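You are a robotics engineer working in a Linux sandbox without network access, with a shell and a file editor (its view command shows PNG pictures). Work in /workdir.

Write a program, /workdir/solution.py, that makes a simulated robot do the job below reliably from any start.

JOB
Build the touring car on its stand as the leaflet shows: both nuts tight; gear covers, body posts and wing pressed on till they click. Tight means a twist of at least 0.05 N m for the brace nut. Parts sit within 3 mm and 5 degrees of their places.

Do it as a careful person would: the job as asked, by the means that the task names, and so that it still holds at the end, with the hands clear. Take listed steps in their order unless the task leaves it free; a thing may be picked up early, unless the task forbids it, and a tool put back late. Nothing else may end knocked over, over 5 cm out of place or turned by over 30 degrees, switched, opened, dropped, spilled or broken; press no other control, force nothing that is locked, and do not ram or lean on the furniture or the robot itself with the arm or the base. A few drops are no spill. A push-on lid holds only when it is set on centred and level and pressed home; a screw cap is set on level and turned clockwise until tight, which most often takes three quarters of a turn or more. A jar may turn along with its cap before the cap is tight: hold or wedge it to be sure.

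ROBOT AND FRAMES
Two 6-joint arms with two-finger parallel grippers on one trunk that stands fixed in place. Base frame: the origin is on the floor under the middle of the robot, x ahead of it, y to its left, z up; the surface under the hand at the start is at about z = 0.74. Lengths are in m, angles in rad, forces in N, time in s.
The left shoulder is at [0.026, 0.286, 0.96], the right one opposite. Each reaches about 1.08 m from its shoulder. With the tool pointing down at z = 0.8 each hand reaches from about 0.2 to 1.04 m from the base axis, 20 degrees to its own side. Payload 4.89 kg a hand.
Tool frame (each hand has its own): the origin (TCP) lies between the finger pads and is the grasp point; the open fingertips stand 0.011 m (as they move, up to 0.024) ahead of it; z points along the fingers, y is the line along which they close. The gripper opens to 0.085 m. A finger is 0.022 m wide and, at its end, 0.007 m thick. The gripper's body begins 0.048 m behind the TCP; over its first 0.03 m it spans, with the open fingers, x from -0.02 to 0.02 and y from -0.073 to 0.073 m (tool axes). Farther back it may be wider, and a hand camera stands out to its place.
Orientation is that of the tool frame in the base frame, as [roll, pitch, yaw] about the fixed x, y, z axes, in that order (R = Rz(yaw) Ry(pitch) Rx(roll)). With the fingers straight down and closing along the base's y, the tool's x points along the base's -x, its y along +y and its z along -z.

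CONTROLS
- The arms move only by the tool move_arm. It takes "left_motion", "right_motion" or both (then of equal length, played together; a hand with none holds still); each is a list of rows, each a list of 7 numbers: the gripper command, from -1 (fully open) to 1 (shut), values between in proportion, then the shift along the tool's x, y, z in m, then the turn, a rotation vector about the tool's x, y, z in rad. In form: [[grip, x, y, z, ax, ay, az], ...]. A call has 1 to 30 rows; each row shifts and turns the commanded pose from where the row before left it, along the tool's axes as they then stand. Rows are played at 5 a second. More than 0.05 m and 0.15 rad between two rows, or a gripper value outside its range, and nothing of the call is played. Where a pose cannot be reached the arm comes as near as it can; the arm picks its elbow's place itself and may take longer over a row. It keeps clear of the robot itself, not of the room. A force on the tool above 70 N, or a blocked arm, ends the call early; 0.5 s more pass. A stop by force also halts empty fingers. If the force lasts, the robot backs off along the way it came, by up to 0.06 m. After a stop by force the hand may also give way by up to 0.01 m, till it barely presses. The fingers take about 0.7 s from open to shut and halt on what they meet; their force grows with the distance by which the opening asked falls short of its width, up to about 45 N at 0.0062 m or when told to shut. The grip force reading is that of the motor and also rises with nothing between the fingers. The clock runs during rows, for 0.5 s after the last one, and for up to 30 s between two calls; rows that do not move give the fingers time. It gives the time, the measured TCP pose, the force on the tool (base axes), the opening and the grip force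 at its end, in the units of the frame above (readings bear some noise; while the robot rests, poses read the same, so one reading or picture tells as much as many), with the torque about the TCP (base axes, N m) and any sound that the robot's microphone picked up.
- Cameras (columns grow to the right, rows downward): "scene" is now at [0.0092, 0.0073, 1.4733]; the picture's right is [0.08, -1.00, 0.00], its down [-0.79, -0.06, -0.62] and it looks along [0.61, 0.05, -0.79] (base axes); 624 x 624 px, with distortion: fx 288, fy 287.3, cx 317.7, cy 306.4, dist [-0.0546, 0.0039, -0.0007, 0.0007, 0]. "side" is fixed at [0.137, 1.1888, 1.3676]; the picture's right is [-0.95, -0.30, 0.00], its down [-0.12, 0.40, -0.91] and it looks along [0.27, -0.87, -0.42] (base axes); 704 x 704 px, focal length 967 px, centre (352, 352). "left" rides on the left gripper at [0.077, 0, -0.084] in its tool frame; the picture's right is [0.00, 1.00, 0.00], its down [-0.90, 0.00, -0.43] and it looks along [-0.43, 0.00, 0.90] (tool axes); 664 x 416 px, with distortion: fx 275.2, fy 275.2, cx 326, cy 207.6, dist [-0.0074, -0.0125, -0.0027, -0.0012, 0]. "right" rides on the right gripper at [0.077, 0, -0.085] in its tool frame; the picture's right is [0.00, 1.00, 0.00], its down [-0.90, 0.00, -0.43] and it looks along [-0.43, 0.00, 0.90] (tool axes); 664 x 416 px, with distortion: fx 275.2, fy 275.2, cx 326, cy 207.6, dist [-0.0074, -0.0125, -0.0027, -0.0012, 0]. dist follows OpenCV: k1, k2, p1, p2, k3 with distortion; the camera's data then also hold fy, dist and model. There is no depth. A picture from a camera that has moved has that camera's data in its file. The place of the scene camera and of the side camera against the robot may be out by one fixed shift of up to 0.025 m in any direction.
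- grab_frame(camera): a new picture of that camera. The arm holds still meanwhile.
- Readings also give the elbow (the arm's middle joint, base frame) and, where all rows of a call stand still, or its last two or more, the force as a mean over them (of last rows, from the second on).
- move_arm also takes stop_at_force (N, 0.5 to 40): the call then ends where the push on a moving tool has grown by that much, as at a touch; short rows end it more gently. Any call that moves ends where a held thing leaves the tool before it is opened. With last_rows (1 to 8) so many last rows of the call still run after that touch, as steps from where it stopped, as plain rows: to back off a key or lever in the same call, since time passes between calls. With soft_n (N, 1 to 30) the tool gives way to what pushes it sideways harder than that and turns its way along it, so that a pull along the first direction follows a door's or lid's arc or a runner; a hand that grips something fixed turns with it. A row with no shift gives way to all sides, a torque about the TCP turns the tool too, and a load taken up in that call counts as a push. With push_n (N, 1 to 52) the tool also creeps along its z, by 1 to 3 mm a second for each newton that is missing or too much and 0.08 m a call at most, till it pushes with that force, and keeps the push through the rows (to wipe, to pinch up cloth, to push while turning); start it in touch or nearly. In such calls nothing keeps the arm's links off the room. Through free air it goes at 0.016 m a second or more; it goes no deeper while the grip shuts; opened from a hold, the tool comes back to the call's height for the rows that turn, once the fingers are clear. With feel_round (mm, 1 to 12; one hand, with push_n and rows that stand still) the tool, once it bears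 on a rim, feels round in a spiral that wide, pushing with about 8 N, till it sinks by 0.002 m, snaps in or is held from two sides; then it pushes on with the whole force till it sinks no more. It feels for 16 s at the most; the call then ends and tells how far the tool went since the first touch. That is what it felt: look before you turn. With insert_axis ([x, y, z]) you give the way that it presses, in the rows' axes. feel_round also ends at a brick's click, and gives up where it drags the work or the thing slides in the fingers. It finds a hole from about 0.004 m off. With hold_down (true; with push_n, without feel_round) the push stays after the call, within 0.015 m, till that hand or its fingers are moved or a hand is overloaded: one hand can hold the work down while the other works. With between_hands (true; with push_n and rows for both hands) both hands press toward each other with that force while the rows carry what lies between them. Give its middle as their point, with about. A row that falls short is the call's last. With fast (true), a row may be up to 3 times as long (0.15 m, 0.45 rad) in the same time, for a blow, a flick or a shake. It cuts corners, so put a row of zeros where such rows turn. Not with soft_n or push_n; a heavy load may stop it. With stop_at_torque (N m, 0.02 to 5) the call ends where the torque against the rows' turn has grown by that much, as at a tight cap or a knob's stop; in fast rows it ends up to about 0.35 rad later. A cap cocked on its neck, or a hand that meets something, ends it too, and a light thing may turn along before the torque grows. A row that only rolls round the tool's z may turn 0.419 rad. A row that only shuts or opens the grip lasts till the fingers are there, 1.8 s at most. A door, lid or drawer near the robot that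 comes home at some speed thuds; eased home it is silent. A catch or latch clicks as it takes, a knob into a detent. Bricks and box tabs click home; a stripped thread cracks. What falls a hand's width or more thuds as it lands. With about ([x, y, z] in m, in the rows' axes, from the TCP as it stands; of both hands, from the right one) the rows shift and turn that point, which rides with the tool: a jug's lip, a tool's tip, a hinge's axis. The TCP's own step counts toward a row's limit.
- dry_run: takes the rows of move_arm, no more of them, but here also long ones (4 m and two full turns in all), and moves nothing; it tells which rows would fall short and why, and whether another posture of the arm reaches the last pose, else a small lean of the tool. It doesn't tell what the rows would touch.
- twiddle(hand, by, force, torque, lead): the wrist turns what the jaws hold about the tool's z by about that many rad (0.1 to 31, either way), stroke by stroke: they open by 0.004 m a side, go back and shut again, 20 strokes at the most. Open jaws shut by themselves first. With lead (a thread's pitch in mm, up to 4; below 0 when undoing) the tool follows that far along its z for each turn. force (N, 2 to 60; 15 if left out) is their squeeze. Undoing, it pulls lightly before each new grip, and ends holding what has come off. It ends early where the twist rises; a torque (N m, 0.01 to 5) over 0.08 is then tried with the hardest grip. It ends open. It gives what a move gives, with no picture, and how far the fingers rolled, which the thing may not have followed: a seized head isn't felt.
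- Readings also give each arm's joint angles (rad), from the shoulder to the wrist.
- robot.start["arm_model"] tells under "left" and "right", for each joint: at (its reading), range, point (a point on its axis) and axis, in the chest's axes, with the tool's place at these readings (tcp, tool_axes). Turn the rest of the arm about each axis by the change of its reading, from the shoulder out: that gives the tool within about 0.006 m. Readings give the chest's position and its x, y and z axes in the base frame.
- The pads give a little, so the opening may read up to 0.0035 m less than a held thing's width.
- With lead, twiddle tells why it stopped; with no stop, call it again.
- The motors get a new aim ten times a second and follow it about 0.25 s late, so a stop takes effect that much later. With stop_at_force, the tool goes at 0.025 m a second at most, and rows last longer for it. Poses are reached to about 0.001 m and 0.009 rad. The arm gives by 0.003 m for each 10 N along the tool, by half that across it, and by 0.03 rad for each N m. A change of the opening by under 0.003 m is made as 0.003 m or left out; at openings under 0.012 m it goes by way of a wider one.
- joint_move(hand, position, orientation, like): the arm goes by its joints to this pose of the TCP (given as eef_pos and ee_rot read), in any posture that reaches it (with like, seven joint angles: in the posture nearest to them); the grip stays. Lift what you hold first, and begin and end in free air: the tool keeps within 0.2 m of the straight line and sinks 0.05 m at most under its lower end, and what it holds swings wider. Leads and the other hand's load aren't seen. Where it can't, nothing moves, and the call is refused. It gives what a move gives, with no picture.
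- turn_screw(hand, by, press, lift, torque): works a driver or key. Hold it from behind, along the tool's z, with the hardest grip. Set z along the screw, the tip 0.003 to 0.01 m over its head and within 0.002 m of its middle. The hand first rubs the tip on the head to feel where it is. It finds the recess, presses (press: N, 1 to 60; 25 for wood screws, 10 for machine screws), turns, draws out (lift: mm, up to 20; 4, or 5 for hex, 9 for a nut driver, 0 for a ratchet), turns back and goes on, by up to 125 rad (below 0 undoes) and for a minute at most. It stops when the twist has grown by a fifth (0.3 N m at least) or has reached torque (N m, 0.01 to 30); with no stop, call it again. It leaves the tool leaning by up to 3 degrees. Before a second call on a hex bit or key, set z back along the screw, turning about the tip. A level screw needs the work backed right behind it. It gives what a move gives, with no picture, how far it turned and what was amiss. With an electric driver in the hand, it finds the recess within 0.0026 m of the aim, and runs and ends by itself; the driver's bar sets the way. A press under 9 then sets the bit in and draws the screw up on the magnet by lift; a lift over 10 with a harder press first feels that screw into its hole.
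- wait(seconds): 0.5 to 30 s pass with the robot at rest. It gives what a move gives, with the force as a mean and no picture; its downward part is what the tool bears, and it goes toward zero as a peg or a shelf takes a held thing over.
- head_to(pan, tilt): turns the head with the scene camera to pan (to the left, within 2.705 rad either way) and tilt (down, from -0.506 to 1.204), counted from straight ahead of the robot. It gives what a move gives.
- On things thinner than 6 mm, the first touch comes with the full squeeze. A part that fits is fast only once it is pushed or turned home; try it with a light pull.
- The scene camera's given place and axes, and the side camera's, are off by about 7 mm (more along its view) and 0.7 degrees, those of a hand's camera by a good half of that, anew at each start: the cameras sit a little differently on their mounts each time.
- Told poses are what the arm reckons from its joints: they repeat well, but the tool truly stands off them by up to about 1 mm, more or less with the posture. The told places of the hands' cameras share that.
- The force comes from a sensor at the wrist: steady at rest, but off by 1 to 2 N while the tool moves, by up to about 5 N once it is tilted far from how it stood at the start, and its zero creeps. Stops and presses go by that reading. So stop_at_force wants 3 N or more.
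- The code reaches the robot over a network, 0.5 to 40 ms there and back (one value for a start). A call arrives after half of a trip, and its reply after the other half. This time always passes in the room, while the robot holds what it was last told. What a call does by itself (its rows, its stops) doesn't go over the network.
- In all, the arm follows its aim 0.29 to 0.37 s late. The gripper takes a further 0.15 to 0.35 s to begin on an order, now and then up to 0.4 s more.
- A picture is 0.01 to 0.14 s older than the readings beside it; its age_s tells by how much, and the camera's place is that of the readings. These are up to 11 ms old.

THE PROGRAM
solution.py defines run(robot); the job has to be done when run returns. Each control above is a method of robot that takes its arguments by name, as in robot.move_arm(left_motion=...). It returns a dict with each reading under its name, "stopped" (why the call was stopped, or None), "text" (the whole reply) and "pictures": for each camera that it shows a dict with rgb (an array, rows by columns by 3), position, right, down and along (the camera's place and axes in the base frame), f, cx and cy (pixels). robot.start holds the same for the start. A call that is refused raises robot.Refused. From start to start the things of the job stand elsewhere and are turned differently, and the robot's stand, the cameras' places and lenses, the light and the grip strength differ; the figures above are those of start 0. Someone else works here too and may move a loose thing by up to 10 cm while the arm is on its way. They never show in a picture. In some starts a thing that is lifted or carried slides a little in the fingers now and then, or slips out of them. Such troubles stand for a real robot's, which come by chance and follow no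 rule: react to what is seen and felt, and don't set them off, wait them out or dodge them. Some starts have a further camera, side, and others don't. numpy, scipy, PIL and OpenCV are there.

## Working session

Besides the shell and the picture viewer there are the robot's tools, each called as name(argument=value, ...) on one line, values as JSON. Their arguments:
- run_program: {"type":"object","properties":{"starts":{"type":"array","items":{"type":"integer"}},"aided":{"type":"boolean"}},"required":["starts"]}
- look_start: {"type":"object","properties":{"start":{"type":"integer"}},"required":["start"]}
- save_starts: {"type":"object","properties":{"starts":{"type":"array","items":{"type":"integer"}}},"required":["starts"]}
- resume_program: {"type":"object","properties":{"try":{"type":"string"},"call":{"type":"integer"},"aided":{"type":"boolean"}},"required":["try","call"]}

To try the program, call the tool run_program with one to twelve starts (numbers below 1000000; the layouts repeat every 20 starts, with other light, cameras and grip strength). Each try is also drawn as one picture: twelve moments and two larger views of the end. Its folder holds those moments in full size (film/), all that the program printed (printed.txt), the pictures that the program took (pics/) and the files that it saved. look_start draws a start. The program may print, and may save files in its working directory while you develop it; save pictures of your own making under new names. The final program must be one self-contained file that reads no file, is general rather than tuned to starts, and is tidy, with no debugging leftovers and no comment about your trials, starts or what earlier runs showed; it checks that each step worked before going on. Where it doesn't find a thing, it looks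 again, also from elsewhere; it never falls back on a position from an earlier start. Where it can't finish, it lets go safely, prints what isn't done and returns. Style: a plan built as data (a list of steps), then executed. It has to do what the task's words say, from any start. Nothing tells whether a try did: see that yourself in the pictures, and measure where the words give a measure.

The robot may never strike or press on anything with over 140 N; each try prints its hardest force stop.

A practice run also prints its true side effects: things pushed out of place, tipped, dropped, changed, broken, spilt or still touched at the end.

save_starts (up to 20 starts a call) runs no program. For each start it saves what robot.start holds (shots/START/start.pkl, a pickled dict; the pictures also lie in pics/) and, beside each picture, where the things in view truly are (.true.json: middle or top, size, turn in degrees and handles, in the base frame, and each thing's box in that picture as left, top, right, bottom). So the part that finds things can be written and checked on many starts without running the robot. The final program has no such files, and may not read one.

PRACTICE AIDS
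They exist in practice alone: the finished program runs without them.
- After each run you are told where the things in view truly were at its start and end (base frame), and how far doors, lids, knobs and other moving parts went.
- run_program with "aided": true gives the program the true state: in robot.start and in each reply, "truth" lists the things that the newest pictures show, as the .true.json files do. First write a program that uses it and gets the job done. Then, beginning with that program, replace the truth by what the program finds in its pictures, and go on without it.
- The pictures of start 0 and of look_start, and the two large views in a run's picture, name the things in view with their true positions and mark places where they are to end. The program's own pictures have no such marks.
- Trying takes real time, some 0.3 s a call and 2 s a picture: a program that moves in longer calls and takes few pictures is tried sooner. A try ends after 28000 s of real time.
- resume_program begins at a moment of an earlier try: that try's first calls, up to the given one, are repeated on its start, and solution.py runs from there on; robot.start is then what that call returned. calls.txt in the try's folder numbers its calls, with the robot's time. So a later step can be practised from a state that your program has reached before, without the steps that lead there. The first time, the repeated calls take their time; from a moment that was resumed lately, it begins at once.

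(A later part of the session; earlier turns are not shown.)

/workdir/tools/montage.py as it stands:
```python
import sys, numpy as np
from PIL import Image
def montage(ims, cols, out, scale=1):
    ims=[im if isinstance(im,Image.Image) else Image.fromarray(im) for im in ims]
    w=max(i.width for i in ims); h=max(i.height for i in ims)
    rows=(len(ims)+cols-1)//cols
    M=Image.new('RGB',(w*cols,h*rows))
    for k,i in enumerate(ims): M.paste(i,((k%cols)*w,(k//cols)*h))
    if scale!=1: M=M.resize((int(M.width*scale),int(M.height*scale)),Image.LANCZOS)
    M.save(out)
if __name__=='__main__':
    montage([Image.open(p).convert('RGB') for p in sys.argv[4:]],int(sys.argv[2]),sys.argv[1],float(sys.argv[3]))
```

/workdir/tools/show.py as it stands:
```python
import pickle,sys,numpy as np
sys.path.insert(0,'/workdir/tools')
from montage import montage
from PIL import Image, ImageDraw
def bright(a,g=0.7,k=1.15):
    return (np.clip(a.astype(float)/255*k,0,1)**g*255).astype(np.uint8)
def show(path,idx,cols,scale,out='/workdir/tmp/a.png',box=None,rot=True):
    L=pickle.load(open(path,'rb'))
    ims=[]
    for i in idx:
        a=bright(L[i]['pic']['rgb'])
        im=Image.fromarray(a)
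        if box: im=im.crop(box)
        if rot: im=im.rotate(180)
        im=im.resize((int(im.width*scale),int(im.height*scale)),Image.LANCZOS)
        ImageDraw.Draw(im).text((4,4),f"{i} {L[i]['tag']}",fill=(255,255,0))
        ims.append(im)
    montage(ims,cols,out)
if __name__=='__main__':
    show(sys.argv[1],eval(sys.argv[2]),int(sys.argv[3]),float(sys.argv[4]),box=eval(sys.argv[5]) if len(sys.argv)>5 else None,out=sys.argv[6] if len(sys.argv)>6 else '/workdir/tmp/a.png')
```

```bash
cd /workdir && cat src/h_build.py src/x_debug.py src/z_plan.py
```

```text
# ---------------------------------------------------------------------------
# Building
# ---------------------------------------------------------------------------

ATTEMPTS = 10
SEARCH_WIDTHS = (3, 4, 5)
NUT_TORQUE, NUT_TURNS = 0.1, (25, 62)  # N m; the least and the most that a nut turns till it is tight, in rad
PRESS_FORCE = 45


@dataclass(eq=False)
class Seat:
    """Where a part belongs in the car's frame. It begins to engage at the entry height over that place, and
    rests proud of it until it is screwed or pressed home. dodge is a level offset at which the part has to
    come down to the entry height."""
    name: str
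    at: tuple
    entry: float
    proud: float = 0
    push: float = 8
    screwed: bool = False
    dodge: tuple = (0, 0)

    def __post_init__(self):
        self.kind = KINDS[self.name]
        self.poses = equivalents(self.kind, pose_of(self.at))
        over = (self.entry + 3) * Z
        self.way = [over] + [over + (*self.dodge, rise) for rise in (0, 25)] * any(self.dodge)

    def __str__(self):
        return f'{"screw on" if self.screwed else "fit"} the {self.name} at {self.at}'


@dataclass(eq=False)
class Press:
    """Both hands push at once, so that the chassis doesn't tip, till so many parts have clicked home. Each spot
    is a place on the car's centre line (x, z) and the slope of the surface there."""
    name: str
    spots: tuple
    clicks: int

    def __str__(self):
        return f'press the {self.name} home'


class Builder(Scout):
    """Takes the parts and fits them to the car."""

    def refit_car(self, hand, view):
        """Follows the chassis, which lies loose on its stand."""
        bench = self.bench
        others = bench.things()[2:] + hand.body(hand.pose)[2:]
        car, agreement = fit(CHASSIS, bench.car, [view], (3, 3, 1, 0.005, 0.005, 0.02), others, reaches=(7, 5, 3, 2, 1.5, 1.5))
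        note('    car', offset(bench.car, car)[:3], offset(bench.car, car)[3:] / DEG, agreement.mean(), len(agreement))  #dbg
        if agreement.sum() > 40:
            bench.car = car

    def refit_load(self, hand, view):
        """Measures how the part sits between the fingers, where it can slide and turn but not shift sideways."""
        load, tool = hand.load, hand.pose
        kind, pose = load.part.kind, tool @ load.pose
        likeness = Likeness(kind.shape, kind.key, [view], [], moved(pose, kind.shape.middle), grain=0.7)
        starts = [pose, likeness.climb(pose, (3, 1.5), (0, 2, 4), tool[:3, :3])[1]]
        fits = [fit(kind.shape, start, [view], (0.5, 0.1, 0.2, 0.001, 0.02, 0.001), axes=tool[:3, :3]) for start in starts]
        best, agreement = max(fits, key=lambda pair: pair[1].sum() * (1.15 if pair is fits[0] else 1))
        note('    load', [(slid(kind, tool, pose, p), w.sum(), w.mean(), likeness(p)) for p, w in fits])  #dbg
        keep('load ' + kind.name, [view], [(kind.shape, best), (kind.shape, pose), (CHASSIS, self.bench.car)])  #dbg
        load.pose = inverse(tool) @ best

    def take(self, part, move):
        """Grasps the part after a last look, and lifts it."""
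        hand, kind, grasp = move.hand, part.kind, move.grasp
        back, things = np.r_[-APPROACH * Z, 0, 0, 0], self.bench.things(but=part)
        self.travel(hand, nudged(move.pose @ grasp.tool, back), move.opening)
        view = hand.look()
        pose, agreement = fit(kind.shape, move.pose, [view], (2, 2, 0.01, 1e-4, 1e-4, 0.05), things, reaches=(6, 4, 3, 2, 1.5))
        likeness = Likeness(kind.shape, kind.key, [view], things, moved(pose, kind.shape.middle))(pose)
        note('    before grasp', moved(pose, kind.shape.middle) - moved(move.pose, kind.shape.middle), misfit(kind, pose, move.pose)[1] / DEG, agreement.mean(), likeness)  #dbg
        keep('grasp ' + kind.name, [view], [(kind.shape, pose), (kind.shape, move.pose)])  #dbg
        if likeness < 0.2 or agreement.mean() < 0.15 or misfit(kind, pose, move.pose)[0] > 3:
            raise Trouble(f'the {kind.name} is no longer where it was')
        tool = pose @ grasp.tool
        hand.settle(nudged(tool, back))
        stopped = hand.creep(hand.corrected(tool), 5, step=4)
        if stopped and np.linalg.norm(hand.pose[:3, 3] - tool[:3, 3]) > 2.5:
            raise Trouble(f'the fingers met something at the {kind.name}')
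        hand.settle(tool)
        error = offset(hand.pose, tool)
        hand.grip(grasp.width - 8)
        note('    gripped', hand.opening, 'of', grasp.width, 'off', error[:3], error[3:] / DEG, hand.force)  #dbg
        if not hand.asked + 1.5 < hand.opening < grasp.width + 2:
            hand.grip(move.opening)
            raise Trouble(f'the fingers did not close well on the {kind.name}')
        hand.load = Load(part, nudged(np.eye(4), error * [1, 0, 1, 0, 1, 0]) @ inverse(grasp.tool), grasp)
        part.pose, part.last_seen = None, pose[:3, 3]
        for way in [move.pull] * bool(move.pull.any()) + [12 * Z]:
            hand.creep(shifted(hand.aim, way), 12, step=4)
        self.rise(hand)
        self.refit_load(hand, hand.look())

    def let_go(self, hand, opening):
        """Opens the fingers and draws them back; gives the pose in which the part was left."""
        pose, hand.load = hand.pose @ hand.load.pose, None
        hand.grip(opening)
        hand.creep(nudged(hand.aim, np.r_[-APPROACH * Z, 0, 0, 0]), 8, still=1)
        return pose

    def lay_down(self, hand, target, opening):
        part = hand.load.part
        self.travel(hand, shifted(target, 15 * Z) @ inverse(hand.load.pose))
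        self.refit_load(hand, hand.look())
        tool = target @ inverse(hand.load.pose)
        hand.settle(shifted(tool, 6 * Z))
        if hand.creep(shifted(hand.aim, -7.5 * Z), 3, step=1):
            hand.follow([shifted(hand.aim, 0.7 * Z)])
        pose = self.let_go(hand, opening)
        note('    laid', where(self.bench, part.kind, pose))  #dbg
        part.pose = shifted(pose, (self.bench.level(pose[:3, 3]) - lowest([(part.kind.shape, pose)])) * Z)

    def insert(self, hand, seat, target):
        """Lowers the held part into its seat, trying small offsets where it meets the rim."""
        bench, load = self.bench, hand.load
        tool = lambda way: bench.car @ shifted(target, way) @ inverse(load.pose)
        self.travel(hand, tool(seat.way[-1] + 2 * Z))
        for way in seat.way[-2::-1]:
            hand.creep(tool(way), 5, step=3)
        height = lambda: (inverse(bench.car) @ hand.pose @ load.pose)[2, 3] - seat.at[2] - seat.proud
        for reach in SEARCH_WIDTHS:
            view = hand.look()
            self.refit_car(hand, view)
            self.refit_load(hand, view)
            hand.settle(tool(seat.way[0]))
            top = hand.aim
            hand.creep(shifted(hand.corrected(tool(seat.proud * Z)), -3 * Z), 3, step=1.5)
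            first = height()
            note('    down', first, 'off', offset(tool(np.zeros(3)), hand.pose)[3:] / DEG, (inverse(bench.car) @ hand.pose @ load.pose)[:2, 3] - seat.at[:2], hand.force)  #dbg
            if first > 0.8:
                hand.feel(reach, seat.push)
                note('    felt', height(), 'off', offset(tool(np.zeros(3)), hand.pose)[3:] / DEG, (inverse(bench.car) @ hand.pose @ load.pose)[:2, 3] - seat.at[:2])  #dbg
            if height() < min(2.2, 0.5 * (seat.entry - seat.proud) + 0.5):
                return
            hand.creep(shifted(hand.aim, (top[2, 3] - hand.aim[2, 3] + 1) * Z), 10, step=3, still=1)
        raise Trouble(f'the {seat.name} does not go into its seat')

    def screw(self, hand):
        """Turns the nut down its stud till it is tight; the fingers end open."""
        hand.load, turned = None, 0
        while turned < NUT_TURNS[1]:
            rolled, tight = hand.twiddle(min(31, NUT_TURNS[1] + 1 - turned), NUT_TORQUE)
            turned += max(rolled, 0 if tight else 10)
            note('    twiddle', rolled, tight, hand.text.split('strokes')[-1].split())  #dbg
            if tight:
                return turned > NUT_TURNS[0]
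        return False

    def check_seat(self, hand, part, seat, target):
        """Looks whether the part has stayed in its seat; if not, it counts as loose again."""
        kind, bench, view = part.kind, self.bench, hand.look()
        part.pose, part.fitted = shifted(target, seat.proud * (not seat.screwed) * Z), True
        self.refit_car(hand, view)
        seated, things = bench.car @ part.pose, bench.things(but=part)
        pose, agreement = fit(kind.shape, seated, [view], (1, 1, 0.3, 0.01, 0.01, 0.03), things, reaches=(6, 4, 3, 2, 1.5))
        likeness = Likeness(kind.shape, kind.key, [view], things, moved(pose, kind.shape.middle))(pose)
        distance, angle = misfit(kind, pose, seated)
        note('    seated', moved(inverse(bench.car) @ pose, kind.shape.middle) - moved(part.pose, kind.shape.middle), angle / DEG, agreement.mean(), likeness)  #dbg
        keep('seat ' + kind.name, [view], [(kind.shape, pose), (kind.shape, seated), (CHASSIS, bench.car)])  #dbg
        if likeness < 0.2 or distance > 2.8 or angle > 5 * DEG:
            part.pose, part.fitted = pose, False
            raise Trouble(f'the {kind.name} is not in its seat')
        part.pose = target

    def recover(self, hand):
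        """Frees the hand after a failure: what it holds goes onto a free place."""
        if hand.load:
            load, bench = hand.load, self.bench
            kind, things = load.part.kind, bench.obstacles()
            hand.creep(shifted(hand.aim, 20 * Z), 10, step=3)
            places, top = free_places(bench, kind, things), (hand.pose @ load.pose)[2, :3]
            for up in sorted(kind.ups, key=lambda up: kind.apart(up, top)):
                for _, target, opening in restings(bench, things, places, hand, kind, load.grasp, up):
                    return self.lay_down(hand, target, opening)
            raise Lost(f'there is no place to lay the {kind.name} down')
        self.rise(hand)

    def in_the_way(self, seat):
        """The loose parts that lie where the seated part is to be."""
        seated, chassis = [(seat.kind.shape, self.bench.car @ seat.poses[0])], [(CHASSIS, self.bench.car)]
        return [part for part in self.bench.parts if part.pose is not None and not part.fitted and part.kind is not seat.kind
                and gap(part.kind.shape, part.pose, seated, 20) < gap(part.kind.shape, part.pose, chassis, 23) - 3]

    def attempt(self, seat, fussy):
        """Makes one move toward filling the seat; tells whether it is filled."""
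        bench = self.bench
        place = moved(bench.car, seat.at)
        loose = sorted((part for part in bench.parts if part.kind is seat.kind and not part.fitted),
                       key=lambda part: math.inf if part.pose is None else np.linalg.norm(part.pose[:3, 3] - place))
        part = (self.in_the_way(seat) + loose)[0]
        self.locate(part)
        planner = Planner(bench, self.hands, part)
        move = part.kind is seat.kind and planner.to_seat(seat, fussy) or planner.aside()
        if not move and part.kind is seat.kind and fussy:
            move = planner.to_seat(seat, False)
        if not move:
            raise Trouble(f'the fingers can not get at the {part.kind.name}')
        note('  move', describe(move))  #dbg
        self.take(part, move)
        if move.aside:
            self.lay_down(move.hand, move.target, move.release)
            return False
        self.insert(move.hand, seat, move.target)
        if seat.screwed:
            tight = self.screw(move.hand)
            move.hand.creep(shifted(move.hand.aim, APPROACH * Z), 8, still=1)
        else:
            self.let_go(move.hand, move.release)
        self.check_seat(move.hand, part, seat, move.target)
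        if seat.screwed and not tight:
            raise Lost('the nut does not get tight')
        return True

    def put(self, seat):
        """Brings a part to the seat, and tries again after a failure."""
        failed = False
        for number in range(ATTEMPTS):
            try:
                for hand in self.hands if failed else ():
                    self.recover(hand)
                failed = False
                if self.attempt(seat, fussy=number < 4):
                    return
            except Lost:
                raise
            except Trouble as trouble:
                print(f'Trying again: {trouble}')
                failed = True
        raise Trouble(f'the {seat.name} could not be fitted')

    def push_together(self, aims):
        rows = {f'{hand.side}_motion': hand.rows(hand.line(hand.aim, aim, math.inf) + [aim] * 2)
                for hand, aim in zip(self.hands, aims)}
        reply = self.hands[0].robot.move_arm(**rows)
        for hand in self.hands:
            hand.read(reply)
        return reply

    def press(self, step):
        bench, tools = self.bench, {}
        for hand, (x, z, slope) in zip(self.hands, sorted(step.spots, key=lambda spot: -spot[0] * bench.car[1, 0])):
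            facing = DOWN @ turn(Z, math.pi * (x > 0))
            tools[hand] = bench.car @ pose_of((x, 0, z), turn(Y, -slope * DEG) @ facing) @ pose_of(-tip_reach(0) * Z)
        for number, hand in enumerate(sorted(self.hands, key=lambda hand: hand.sign * hand.aim[1, 3])):
            self.travel(hand, shifted(tools[hand], 8 * Z), 0, alone=number == 0)
        idle = [hand.force for hand in self.hands]
        for hand in self.hands:
            touched = hand.creep(shifted(hand.aim, -12 * Z), 3, step=1.5)
            note('    touch', hand.side, touched, hand.pose[:3, 3] - tools[hand][:3, 3], hand.force)  #dbg
        rest, clicks = [hand.aim for hand in self.hands], 0
        for _ in range(14):
            pushes = [hand.force - zero for hand, zero in zip(self.hands, idle)]
            if clicks >= step.clicks or min(push[2] for push in pushes) > PRESS_FORCE:
                break
            reply = self.push_together([shifted(hand.aim, push * [0.15, 0.15, 0] - 2.5 * Z) for hand, push in zip(self.hands, pushes)])
            clicks += reply['text'].count('snap')
            note('    press', [(hand.pose[:3, 3] - tools[hand][:3, 3], hand.force) for hand in self.hands], heard(reply))  #dbg
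        self.push_together(rest)
        self.push_together([shifted(aim, 25 * Z) for aim in rest])
        for hand in self.hands:
            keep('pressed', [hand.look()], bench.things())  #dbg
            self.park(hand)

    def leave(self):
        """Lays down what is still held and takes the hands clear."""
        for hand in self.hands if self.bench else ():
            self.recover(hand)
            self.park(hand)
import pickle, time, copy
STATE = dict(clock=0, calls=0, log=[], file=None, builder=None)
def fmt(v):
    if isinstance(v, (float, np.floating)): return f'{v:.2f}' if abs(v) < 10 else f'{v:.1f}'
    if isinstance(v, np.ndarray): return '[' + ' '.join(f'{x:.1f}' for x in v.ravel()) + ']'
    if isinstance(v, (list, tuple)): return '(' + ' '.join(fmt(x) for x in v) + ')'
    return str(v)
def note(*a):
    if STATE['file']: print(f"{STATE['calls']:4d} {STATE['clock']:5.0f}", *map(fmt, a), file=STATE['file'], flush=True)
def heard(reply): return [l for l in reply['text'].split('\n') if 'heard' in l or 'stopped' in l]
def where(bench, kind, pose):
    p = inverse(bench.mat) @ pose
    return moved(p, kind.shape.middle), round(angle_between(p[:3, 2], Z) / DEG), round(heading(p) / DEG)
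def slid(kind, tool, a, b):
    a, b = inverse(tool) @ a, inverse(tool) @ b
    return moved(b, kind.shape.middle) - moved(a, kind.shape.middle), rotvec(b @ inverse(a))[1] / DEG
def describe(m):
    g = m.grasp.tool; tip = g[:3, 3] + g[:3, 2] * tip_reach(m.grasp.width)
    return (f"{m.hand.side} {'aside' if m.aside else 'seat'} c{m.grasp.cost:.1f} w{m.grasp.width:.0f}+{m.opening - m.grasp.width:.0f}/{m.release - m.grasp.width:.0f}"
            f" tip{fmt(tip)} lean {lean(m.pose @ g) / DEG:.0f}/{lean(m.target @ g) / DEG:.0f} pull {np.linalg.norm(m.pull):.0f}")
def shape_name(shape):
    return 'CHASSIS' if shape is CHASSIS else 'FIXTURES' if shape is FIXTURES else [n for n, s in SHAPES.items() if s is shape][0]
def keep(tag, views, items):
    b = STATE['builder']
    if b is None: return
    if len(STATE['log']) % 10 == 9: store(False)
    STATE['log'].append(dict(tag=tag, call=STATE['calls'], views=[v.info for v in views], items=[(shape_name(s), p) for s, p in items],
        car=b.bench.car, mat=b.bench.mat, parts=[(p.kind.name, p.pose, p.fitted) for p in b.bench.parts],
        hands={h.side: dict(mount=h.mount, told_mount=h.told_mount, mat_colour=h.mat_colour, pose=h.pose, asked=h.asked) for h in b.hands}))
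def store(say=True):
    pickle.dump(dict(log=STATE['log'], start={k: v for k, v in STATE['start'].items()}), open('log.pkl', 'wb'))
    if say: note('cpu', time.process_time(), 'real', time.time() - STATE['t0'])
def watch(robot, builder):
    STATE.update(file=open('notes.txt', 'w'), builder=builder, start=robot.start, t0=time.time())
    class Spy:
        start, Refused = robot.start, robot.Refused
        def __getattr__(self, name):
            def call(**k):
                r = getattr(robot, name)(**k); STATE['calls'] += 1; STATE['clock'] = r.get('clock', STATE['clock']); return r
            return call
    for h in builder.hands: h.robot = Spy()
    old = View.__init__
    def init(self, picture, hand):
        old(self, picture, hand)
        self.info = dict(call=STATE['calls'], side=hand.side, opening=hand.opening, picture={k: v for k, v in picture.items() if k != 'rgb'})
    View.__init__ = init
    import builtins
    def tee(*a, **k):
        builtins.print(*a, **k)
        if 'file' not in k: note('!!', *a)
    globals()['print'] = tee
def last_look(builder):
    try:
        c = builder.bench.car[:3, 3] + 50 * Z; h = builder.hands[0]
        keep('end', builder.look_from(h, [builder.outlook(h, c, b, s, 250) for b, s in ((0, 45), (0, 0), (-60, 45))]), builder.bench.things())
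        builder.park(h)
    finally:
        store()
# ---------------------------------------------------------------------------
# The leaflet
# ---------------------------------------------------------------------------

PLAN = [
    Seat('battery', (14, -35, 22), entry=6),
    Seat('brace', (14, -35, 41), entry=12),
    Seat('nut', (-32, -35, 45), entry=8, proud=6.3, screwed=True),
    Seat('nut', (60, -35, 45), entry=8, proud=6.3, screwed=True),
    Seat('control', (-16.5, 33, 22), entry=6),
    Seat('servo', (-55.3, 33, 22), entry=6),
    Seat('receiver', (-56, -35, 22), entry=6),
    Seat('motor', (30, 27.1, 41.6), entry=14),
    Seat('axle', (-100, 0, 41.6), entry=18),
    Seat('axle', (100, 0, 41.6), entry=18),
    Seat('shaft', (0, 0, 41.5), entry=15),
    Seat('cover', (-100, 0, 46.75), entry=5, proud=2),
    Seat('cover', (100, 0, 46.75), entry=5, proud=2),
    Press('covers', ((-100, 59.25, 0), (100, 59.25, 0)), clicks=2),
    Seat('deck', (0, 0, 61.5), entry=13, push=4),
    Seat('post', (-131, 0, 64.5), entry=10, proud=2, push=5),
    Seat('post', (131, 0, 64.5), entry=10, proud=2, push=5),
    Press('posts', ((-131, 96.5, 0), (131, 96.5, 0)), clicks=2),
    Seat('wing', (152, 0, 51), entry=11, proud=2, push=5),
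    Press('wing', ((-95, 64.5, 0), (155, 80.7, 10)), clicks=1),
    Seat('bumper', (-151.5, 0, 22), entry=18, push=5, dodge=(-6, 0)),
]


def run(robot):
    builder, to_do = Builder(robot), list(PLAN)
    watch(robot, builder)  #dbg
    try:
        builder.take_stock()
        while to_do:
            note(to_do[0])  #dbg
            (builder.put if isinstance(to_do[0], Seat) else builder.press)(to_do[0])
            to_do.pop(0)
        print('The car is built.')
    except (Trouble, robot.Refused) as trouble:
        print(f'Stopped: {trouble}. Not done: {"; ".join(map(str, to_do))}.')
    finally:  #dbg
        store()  #dbg
    try:
        builder.leave()
    except (Trouble, robot.Refused) as trouble:
        print(f'The hands could not be taken clear: {trouble}.')
    last_look(builder)  #dbg
```

View /workdir/start0/pics/000_scene.png

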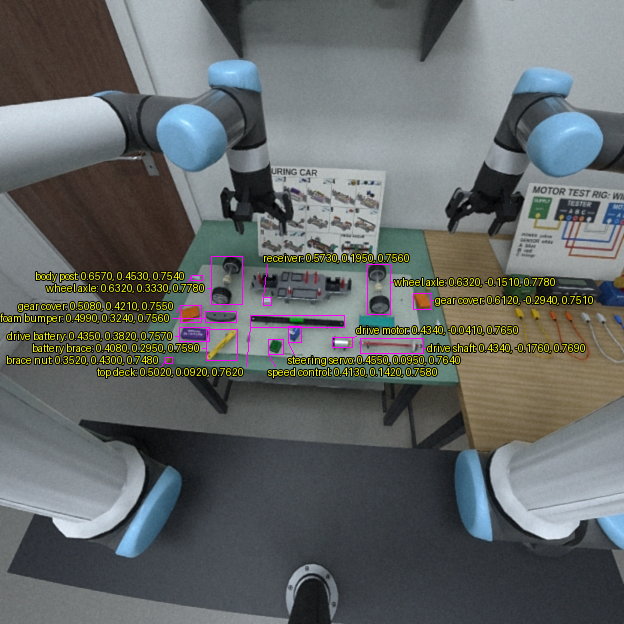

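```bash
cd /workdir && ls && ls tmp tools runs 2>/dev/null | head -150 && cat tools/dev.py tools/build.py tools/ov.py
```

```text
data
old
pics
runs
shots
solution.py
src
start0
tmp
tools
runs:
002_start1
003_start0
004_start16
005_start16
006_start16
007_start16
007_start3
007_start5
008_start16
009_start16
010_start16
011_start0
011_start1
011_start2
011_start3
011_start4
011_start5
011_start6
011_start7
011_start8
011_start9
012_start10
012_start11
012_start12
012_start13
012_start14
012_start15
012_start16
012_start17
012_start18
012_start19
012_start7
013_start4
014_start4
015_start4
016_start100
016_start101
016_start102
016_start106
016_start107
016_start109
016_start112
016_start113
016_start116
016_start119

tmp:
a.png
b.png
b1.png
b2.png
b3.png
b4.png
c1.py
c2.py
cal0.py
col.pkl
f1.py
f2.py
f3.py
full.py
g_seats.py
h1.py
h1_0.pkl
h1_1.pkl
h2.py
left_a.png
m1.py
mon.txt
o1.txt
o2.txt
obs.pkl
st1.py
t1.py
t10.py
t11.py
t12.py
t13.py
t14.py
t15.py
t16.py
t17.py
t2.py
t3.py
t4.py
t5.py
t6.py
t7.py
t8.py
t9.py
v1.py
x_motion.py

tools:
ba.py
build.py
dev.py
montage.py
ortho.py
ov.py
show.py
import sys,pickle,time
sys.path.insert(0,'/workdir/tools')
import numpy as np
from PIL import Image, ImageDraw
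from montage import montage
from show import bright
np.set_printoptions(precision=2,suppress=True,linewidth=170)
G={}
def loadsrc(*names):
    global G
    G=sys._getframe(1).f_globals
    for n in names: exec(compile(open(f'/workdir/src/{n}.py').read(),n,'exec'),G)
def overlay(view,items,scale=3,box=None,rot=True,col=(0,255,255),text=None):
    g=G
    im=Image.fromarray(bright(np.where(view.clear[...,None],view.rgb,view.rgb//2+np.array([40,0,0],np.uint8)))); im=im.resize((int(im.width*scale),int(im.height*scale)),Image.BICUBIC); d=ImageDraw.Draw(im); allp=[]
    for shape,pose in items:
        local=g['inverse'](view.pose)@pose
        idx=shape.edges_seen(g['inverse'](local)[:3,3]); px=view.project(g['moved'](local,shape.traces[idx])); allp.append(px)
        for u,v in (px+0.5)*scale: d.point([u,v],fill=col) if scale<2.5 else d.rectangle([u-0.7,v-0.7,u+0.2,v+0.2],fill=col)
    if isinstance(box,(int,float)):
        p=allp[0]; c=(p.min(0)+p.max(0))/2; box=(c[0]-box,c[1]-box*.8,c[0]+box,c[1]+box*.8)
    if box is not None: im=im.crop([int(b*scale) for b in box])
    im=im.rotate(180) if rot else im
    if text: ImageDraw.Draw(im).text((3,3),text,fill=(255,255,0))
    return im
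NAMES={'battery brace':'brace','body post':'post','brace nut':'nut','drive battery':'battery','drive motor':'motor','drive shaft':'shaft','foam bumper':'bumper','gear cover':'cover','receiver':'receiver','speed control':'control','steering servo':'servo','top deck':'deck','wheel axle':'axle'}
def load(k,mounts=None):
    D=pickle.load(open(f'/workdir/data/s{k}.pkl','rb'))
    class R: start=D['start']
    hands={s:G['Hand'](R,s) for s in('left','right')}
    for s,h in hands.items():
        h.calibrated=False
        if mounts is not None: h.mount=mounts[k][s]; h.calibrated=True
    V=[]
    for r in D['log']:
        v=G['View'](r['pic'],hands[r['cam']]); v.tag=r['tag']; V.append(v)
    car=G['pose_of'](D['C'],G['turn'](G['Z'],-np.pi/2))
    if mounts is not None:
      for h in hands.values():
        g=np.array([(x,y,0) for x in range(-345,345,8) for y in range(-240,90,8)],float); c=[]
        for v in V:
            if v.hand is h: px=v.pixels(G['moved'](car,g)); px=np.rint(px[v.shows(px)]).astype(int); c.append(v.rgb[px[:,1],px[:,0]])
        c=np.vstack(c).astype(float); c=c[c[:,1]>np.percentile(c[:,1],40)]; t=np.median(c/c[:,1:2],axis=0)
        h.mat_colour=(t*np.percentile(c[:,1],30)).astype(np.float32)
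    return D,hands,V
def plane_offsets(shape,obs,reach=1.5,least=60,thr=0.0):
    g=G; n=len(shape.planes); ys=[];ws=[]
    import scipy.sparse as sp
    I=[];J=[];V=[];k=0
    for pose,v,others in obs:
        idx=g['edges_in_view'](shape,pose,v,others)
        if not len(idx): continue
        A,w,s=g['edge_rows'](shape,pose,v,idx,reach)
        ok=shape.owner[idx]>=0; A,w,s,idx=A[ok],w[ok],s[ok],idx[ok]
        M=np.stack([shape.normals_a[idx],shape.normals_b[idx],shape.tangents[idx]],1)
        c=np.einsum('ni,nij->nj',A[:,:3],np.linalg.inv(M))[:,:2]
        for q in range(2): I.append(k+np.arange(len(idx))); J.append(shape.plane_ids[idx,q]); V.append(c[:,q])
        k+=len(idx); ys.append(w); ws.append(s*s/(s*s+100))
    A=sp.csr_matrix((np.concatenate(V),(np.concatenate(I),np.concatenate(J))),shape=(k,n)); y=np.concatenate(ys); w0=np.concatenate(ws)
    fp=list(shape.first_plane)+[n]; B=[];lab=[]
    for si in range(len(shape.solids)):
        N=shape.planes[fp[si]:fp[si+1],:3]
        if len(N)>16:
            ax=[a for a in range(3) if len(np.unique(shape.solids[si].corners[:,a].round(3)))<7][0]
            side=np.abs(N[:,ax])<0.99
            cols=[(f'c{"xyz"[a]}',N[:,a]*side) for a in range(3) if a!=ax]+[('dia',side*0.5),('lo',-1.0*(N[:,ax]<-.99)),('hi',1.0*(N[:,ax]>.99))]
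        else:
            cols=[]
            for q,nn in enumerate(N):
                a=np.abs(nn).argmax(); e=np.zeros(len(N))
                if abs(nn[a])>.999: e[q]=np.sign(nn[a]); cols.append((f'{"xyz"[a]}={-shape.planes[fp[si]+q,3]*np.sign(nn[a]):.1f}',e))
                else: e[q]=1; cols.append((f'n{nn.round(1).tolist()}'.replace(' ',''),e))
            cols.sort(key=lambda c:c[0])
        for l,e in cols:
            b=np.zeros(n); b[fp[si]:fp[si+1]]=e; B.append(b); lab.append((si,l))
    A=A@sp.csr_matrix(np.array(B).T); x=np.zeros(A.shape[1])
    for it in range(6):
        w=w0/(1+((y-A@x)/0.7)**2)**2; H=(A.T@sp.diags(w)@A).toarray(); x=np.linalg.solve(H+20*np.eye(len(x)),A.T@(w*y))
    for si,s in enumerate(shape.solids):
        t=' '.join(f'{l}:{x[q]:+.1f}' for q,(sj,l) in enumerate(lab) if sj==si and H[q,q]>least and abs(x[q])>=thr)
        if t: print(si,s.colour[:3],s.corners.mean(0).round().astype(int).tolist(),t)
ALL=('a_geom','b_shapes','c_kinds','d_hand','c_view','e_find','f_grasp','g_scout','h_build','x_debug','z_plan')
class Run:
    """A logged try: entries with their views."""
    def __init__(s,name):
        import glob
        s.dir=glob.glob(f'/workdir/runs/{name}')[0]; D=pickle.load(open(s.dir+'/log.pkl','rb')); s.log=D['log']; s.start=D['start']
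        files=sorted((f for f in glob.glob(s.dir+'/pics/*.png') if not f.split('/')[-1].startswith('000')),key=lambda f:int(f.split('/')[-1].split('_')[0]))
        calls=[int(l.split()[0]) for l in open(s.dir+'/calls.txt') if 'grab_frame' in l]; assert len(calls)==len(files),(len(calls),len(files)); s.files=dict(zip(calls,files))
    def shape(s,n): return G[n] if n in('CHASSIS','FIXTURES') else G['SHAPES'][n]
    def hands(s,e):
        out={}
        for side,h in e['hands'].items():
            H=G['Hand'](s,side); H.mount,H.mat_colour,H.pose,H.asked=h['mount'],h['mat_colour'],h['pose'],h['asked']; H.aim=H.pose; H.calibrated=True; out[side]=H
        return out
    def views(s,e):
        hands=s.hands(e); V=[]
        for v in e['views']:
            h=hands[v['side']]; h.opening=v['opening']
            V.append(G['View'](dict(v['picture'],rgb=np.array(Image.open(s.files[v['call']]).convert('RGB'))),h))
        return V
    def items(s,e): return [(s.shape(n),p) for n,p in e['items']]
    def bench(s,e):
        b=G['Bench'](e['car']); b.mat=e['mat']
        for part,(n,p,f) in zip(b.parts,e['parts']): part.pose,part.fitted=p,f
        return b
    def find(s,tag,lo=0,hi=1e9): return [e for e in s.log if e['tag'].startswith(tag) and lo<=e['call']<=hi]
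import sys,re
final=len(sys.argv)>1
names=['a_geom','b_shapes','c_kinds','d_hand','c_view','e_find','f_grasp','g_scout','h_build']+([] if final else ['x_debug'])+['z_plan']
text='\n\n\n'.join(open(f'/workdir/src/{n}.py').read().strip('\n') for n in names)+'\n'
if final: text=''.join(l for l in text.splitlines(True) if '#dbg' not in l)
open('/workdir/solution.py','w').write(text)
compile(text,'solution.py','exec'); print(len(text.splitlines()),'lines')
# ov.py run scale box call[:items]...
import sys; sys.path.insert(0,'/workdir/tools')
from dev import *
loadsrc(*ALL)
R=Run(sys.argv[1]); sc=float(sys.argv[2]); bx=float(sys.argv[3]) or None; ims=[]
for a in sys.argv[4:]:
    c,_,it=a.partition(':'); e=[e for e in R.log if e['call']==int(c)][-1]; items=R.items(e)
    items=[items[int(k)] for k in it.split(',') if k!='n'] if it else items[:1]
    for v in R.views(e)[:6]: ims.append(overlay(v,items,sc,bx,text=f"{c} {e['tag']} {v.hand.side}"))
n=max(1,int(1400//ims[0].width)); W,H=ims[0].size; out=Image.new('RGB',(W*min(n,len(ims)),H*-(-len(ims)//n)))
for k,im in enumerate(ims): out.paste(im,(k%n*W,k//n*H))
out.save('/workdir/tmp/a.png')
```

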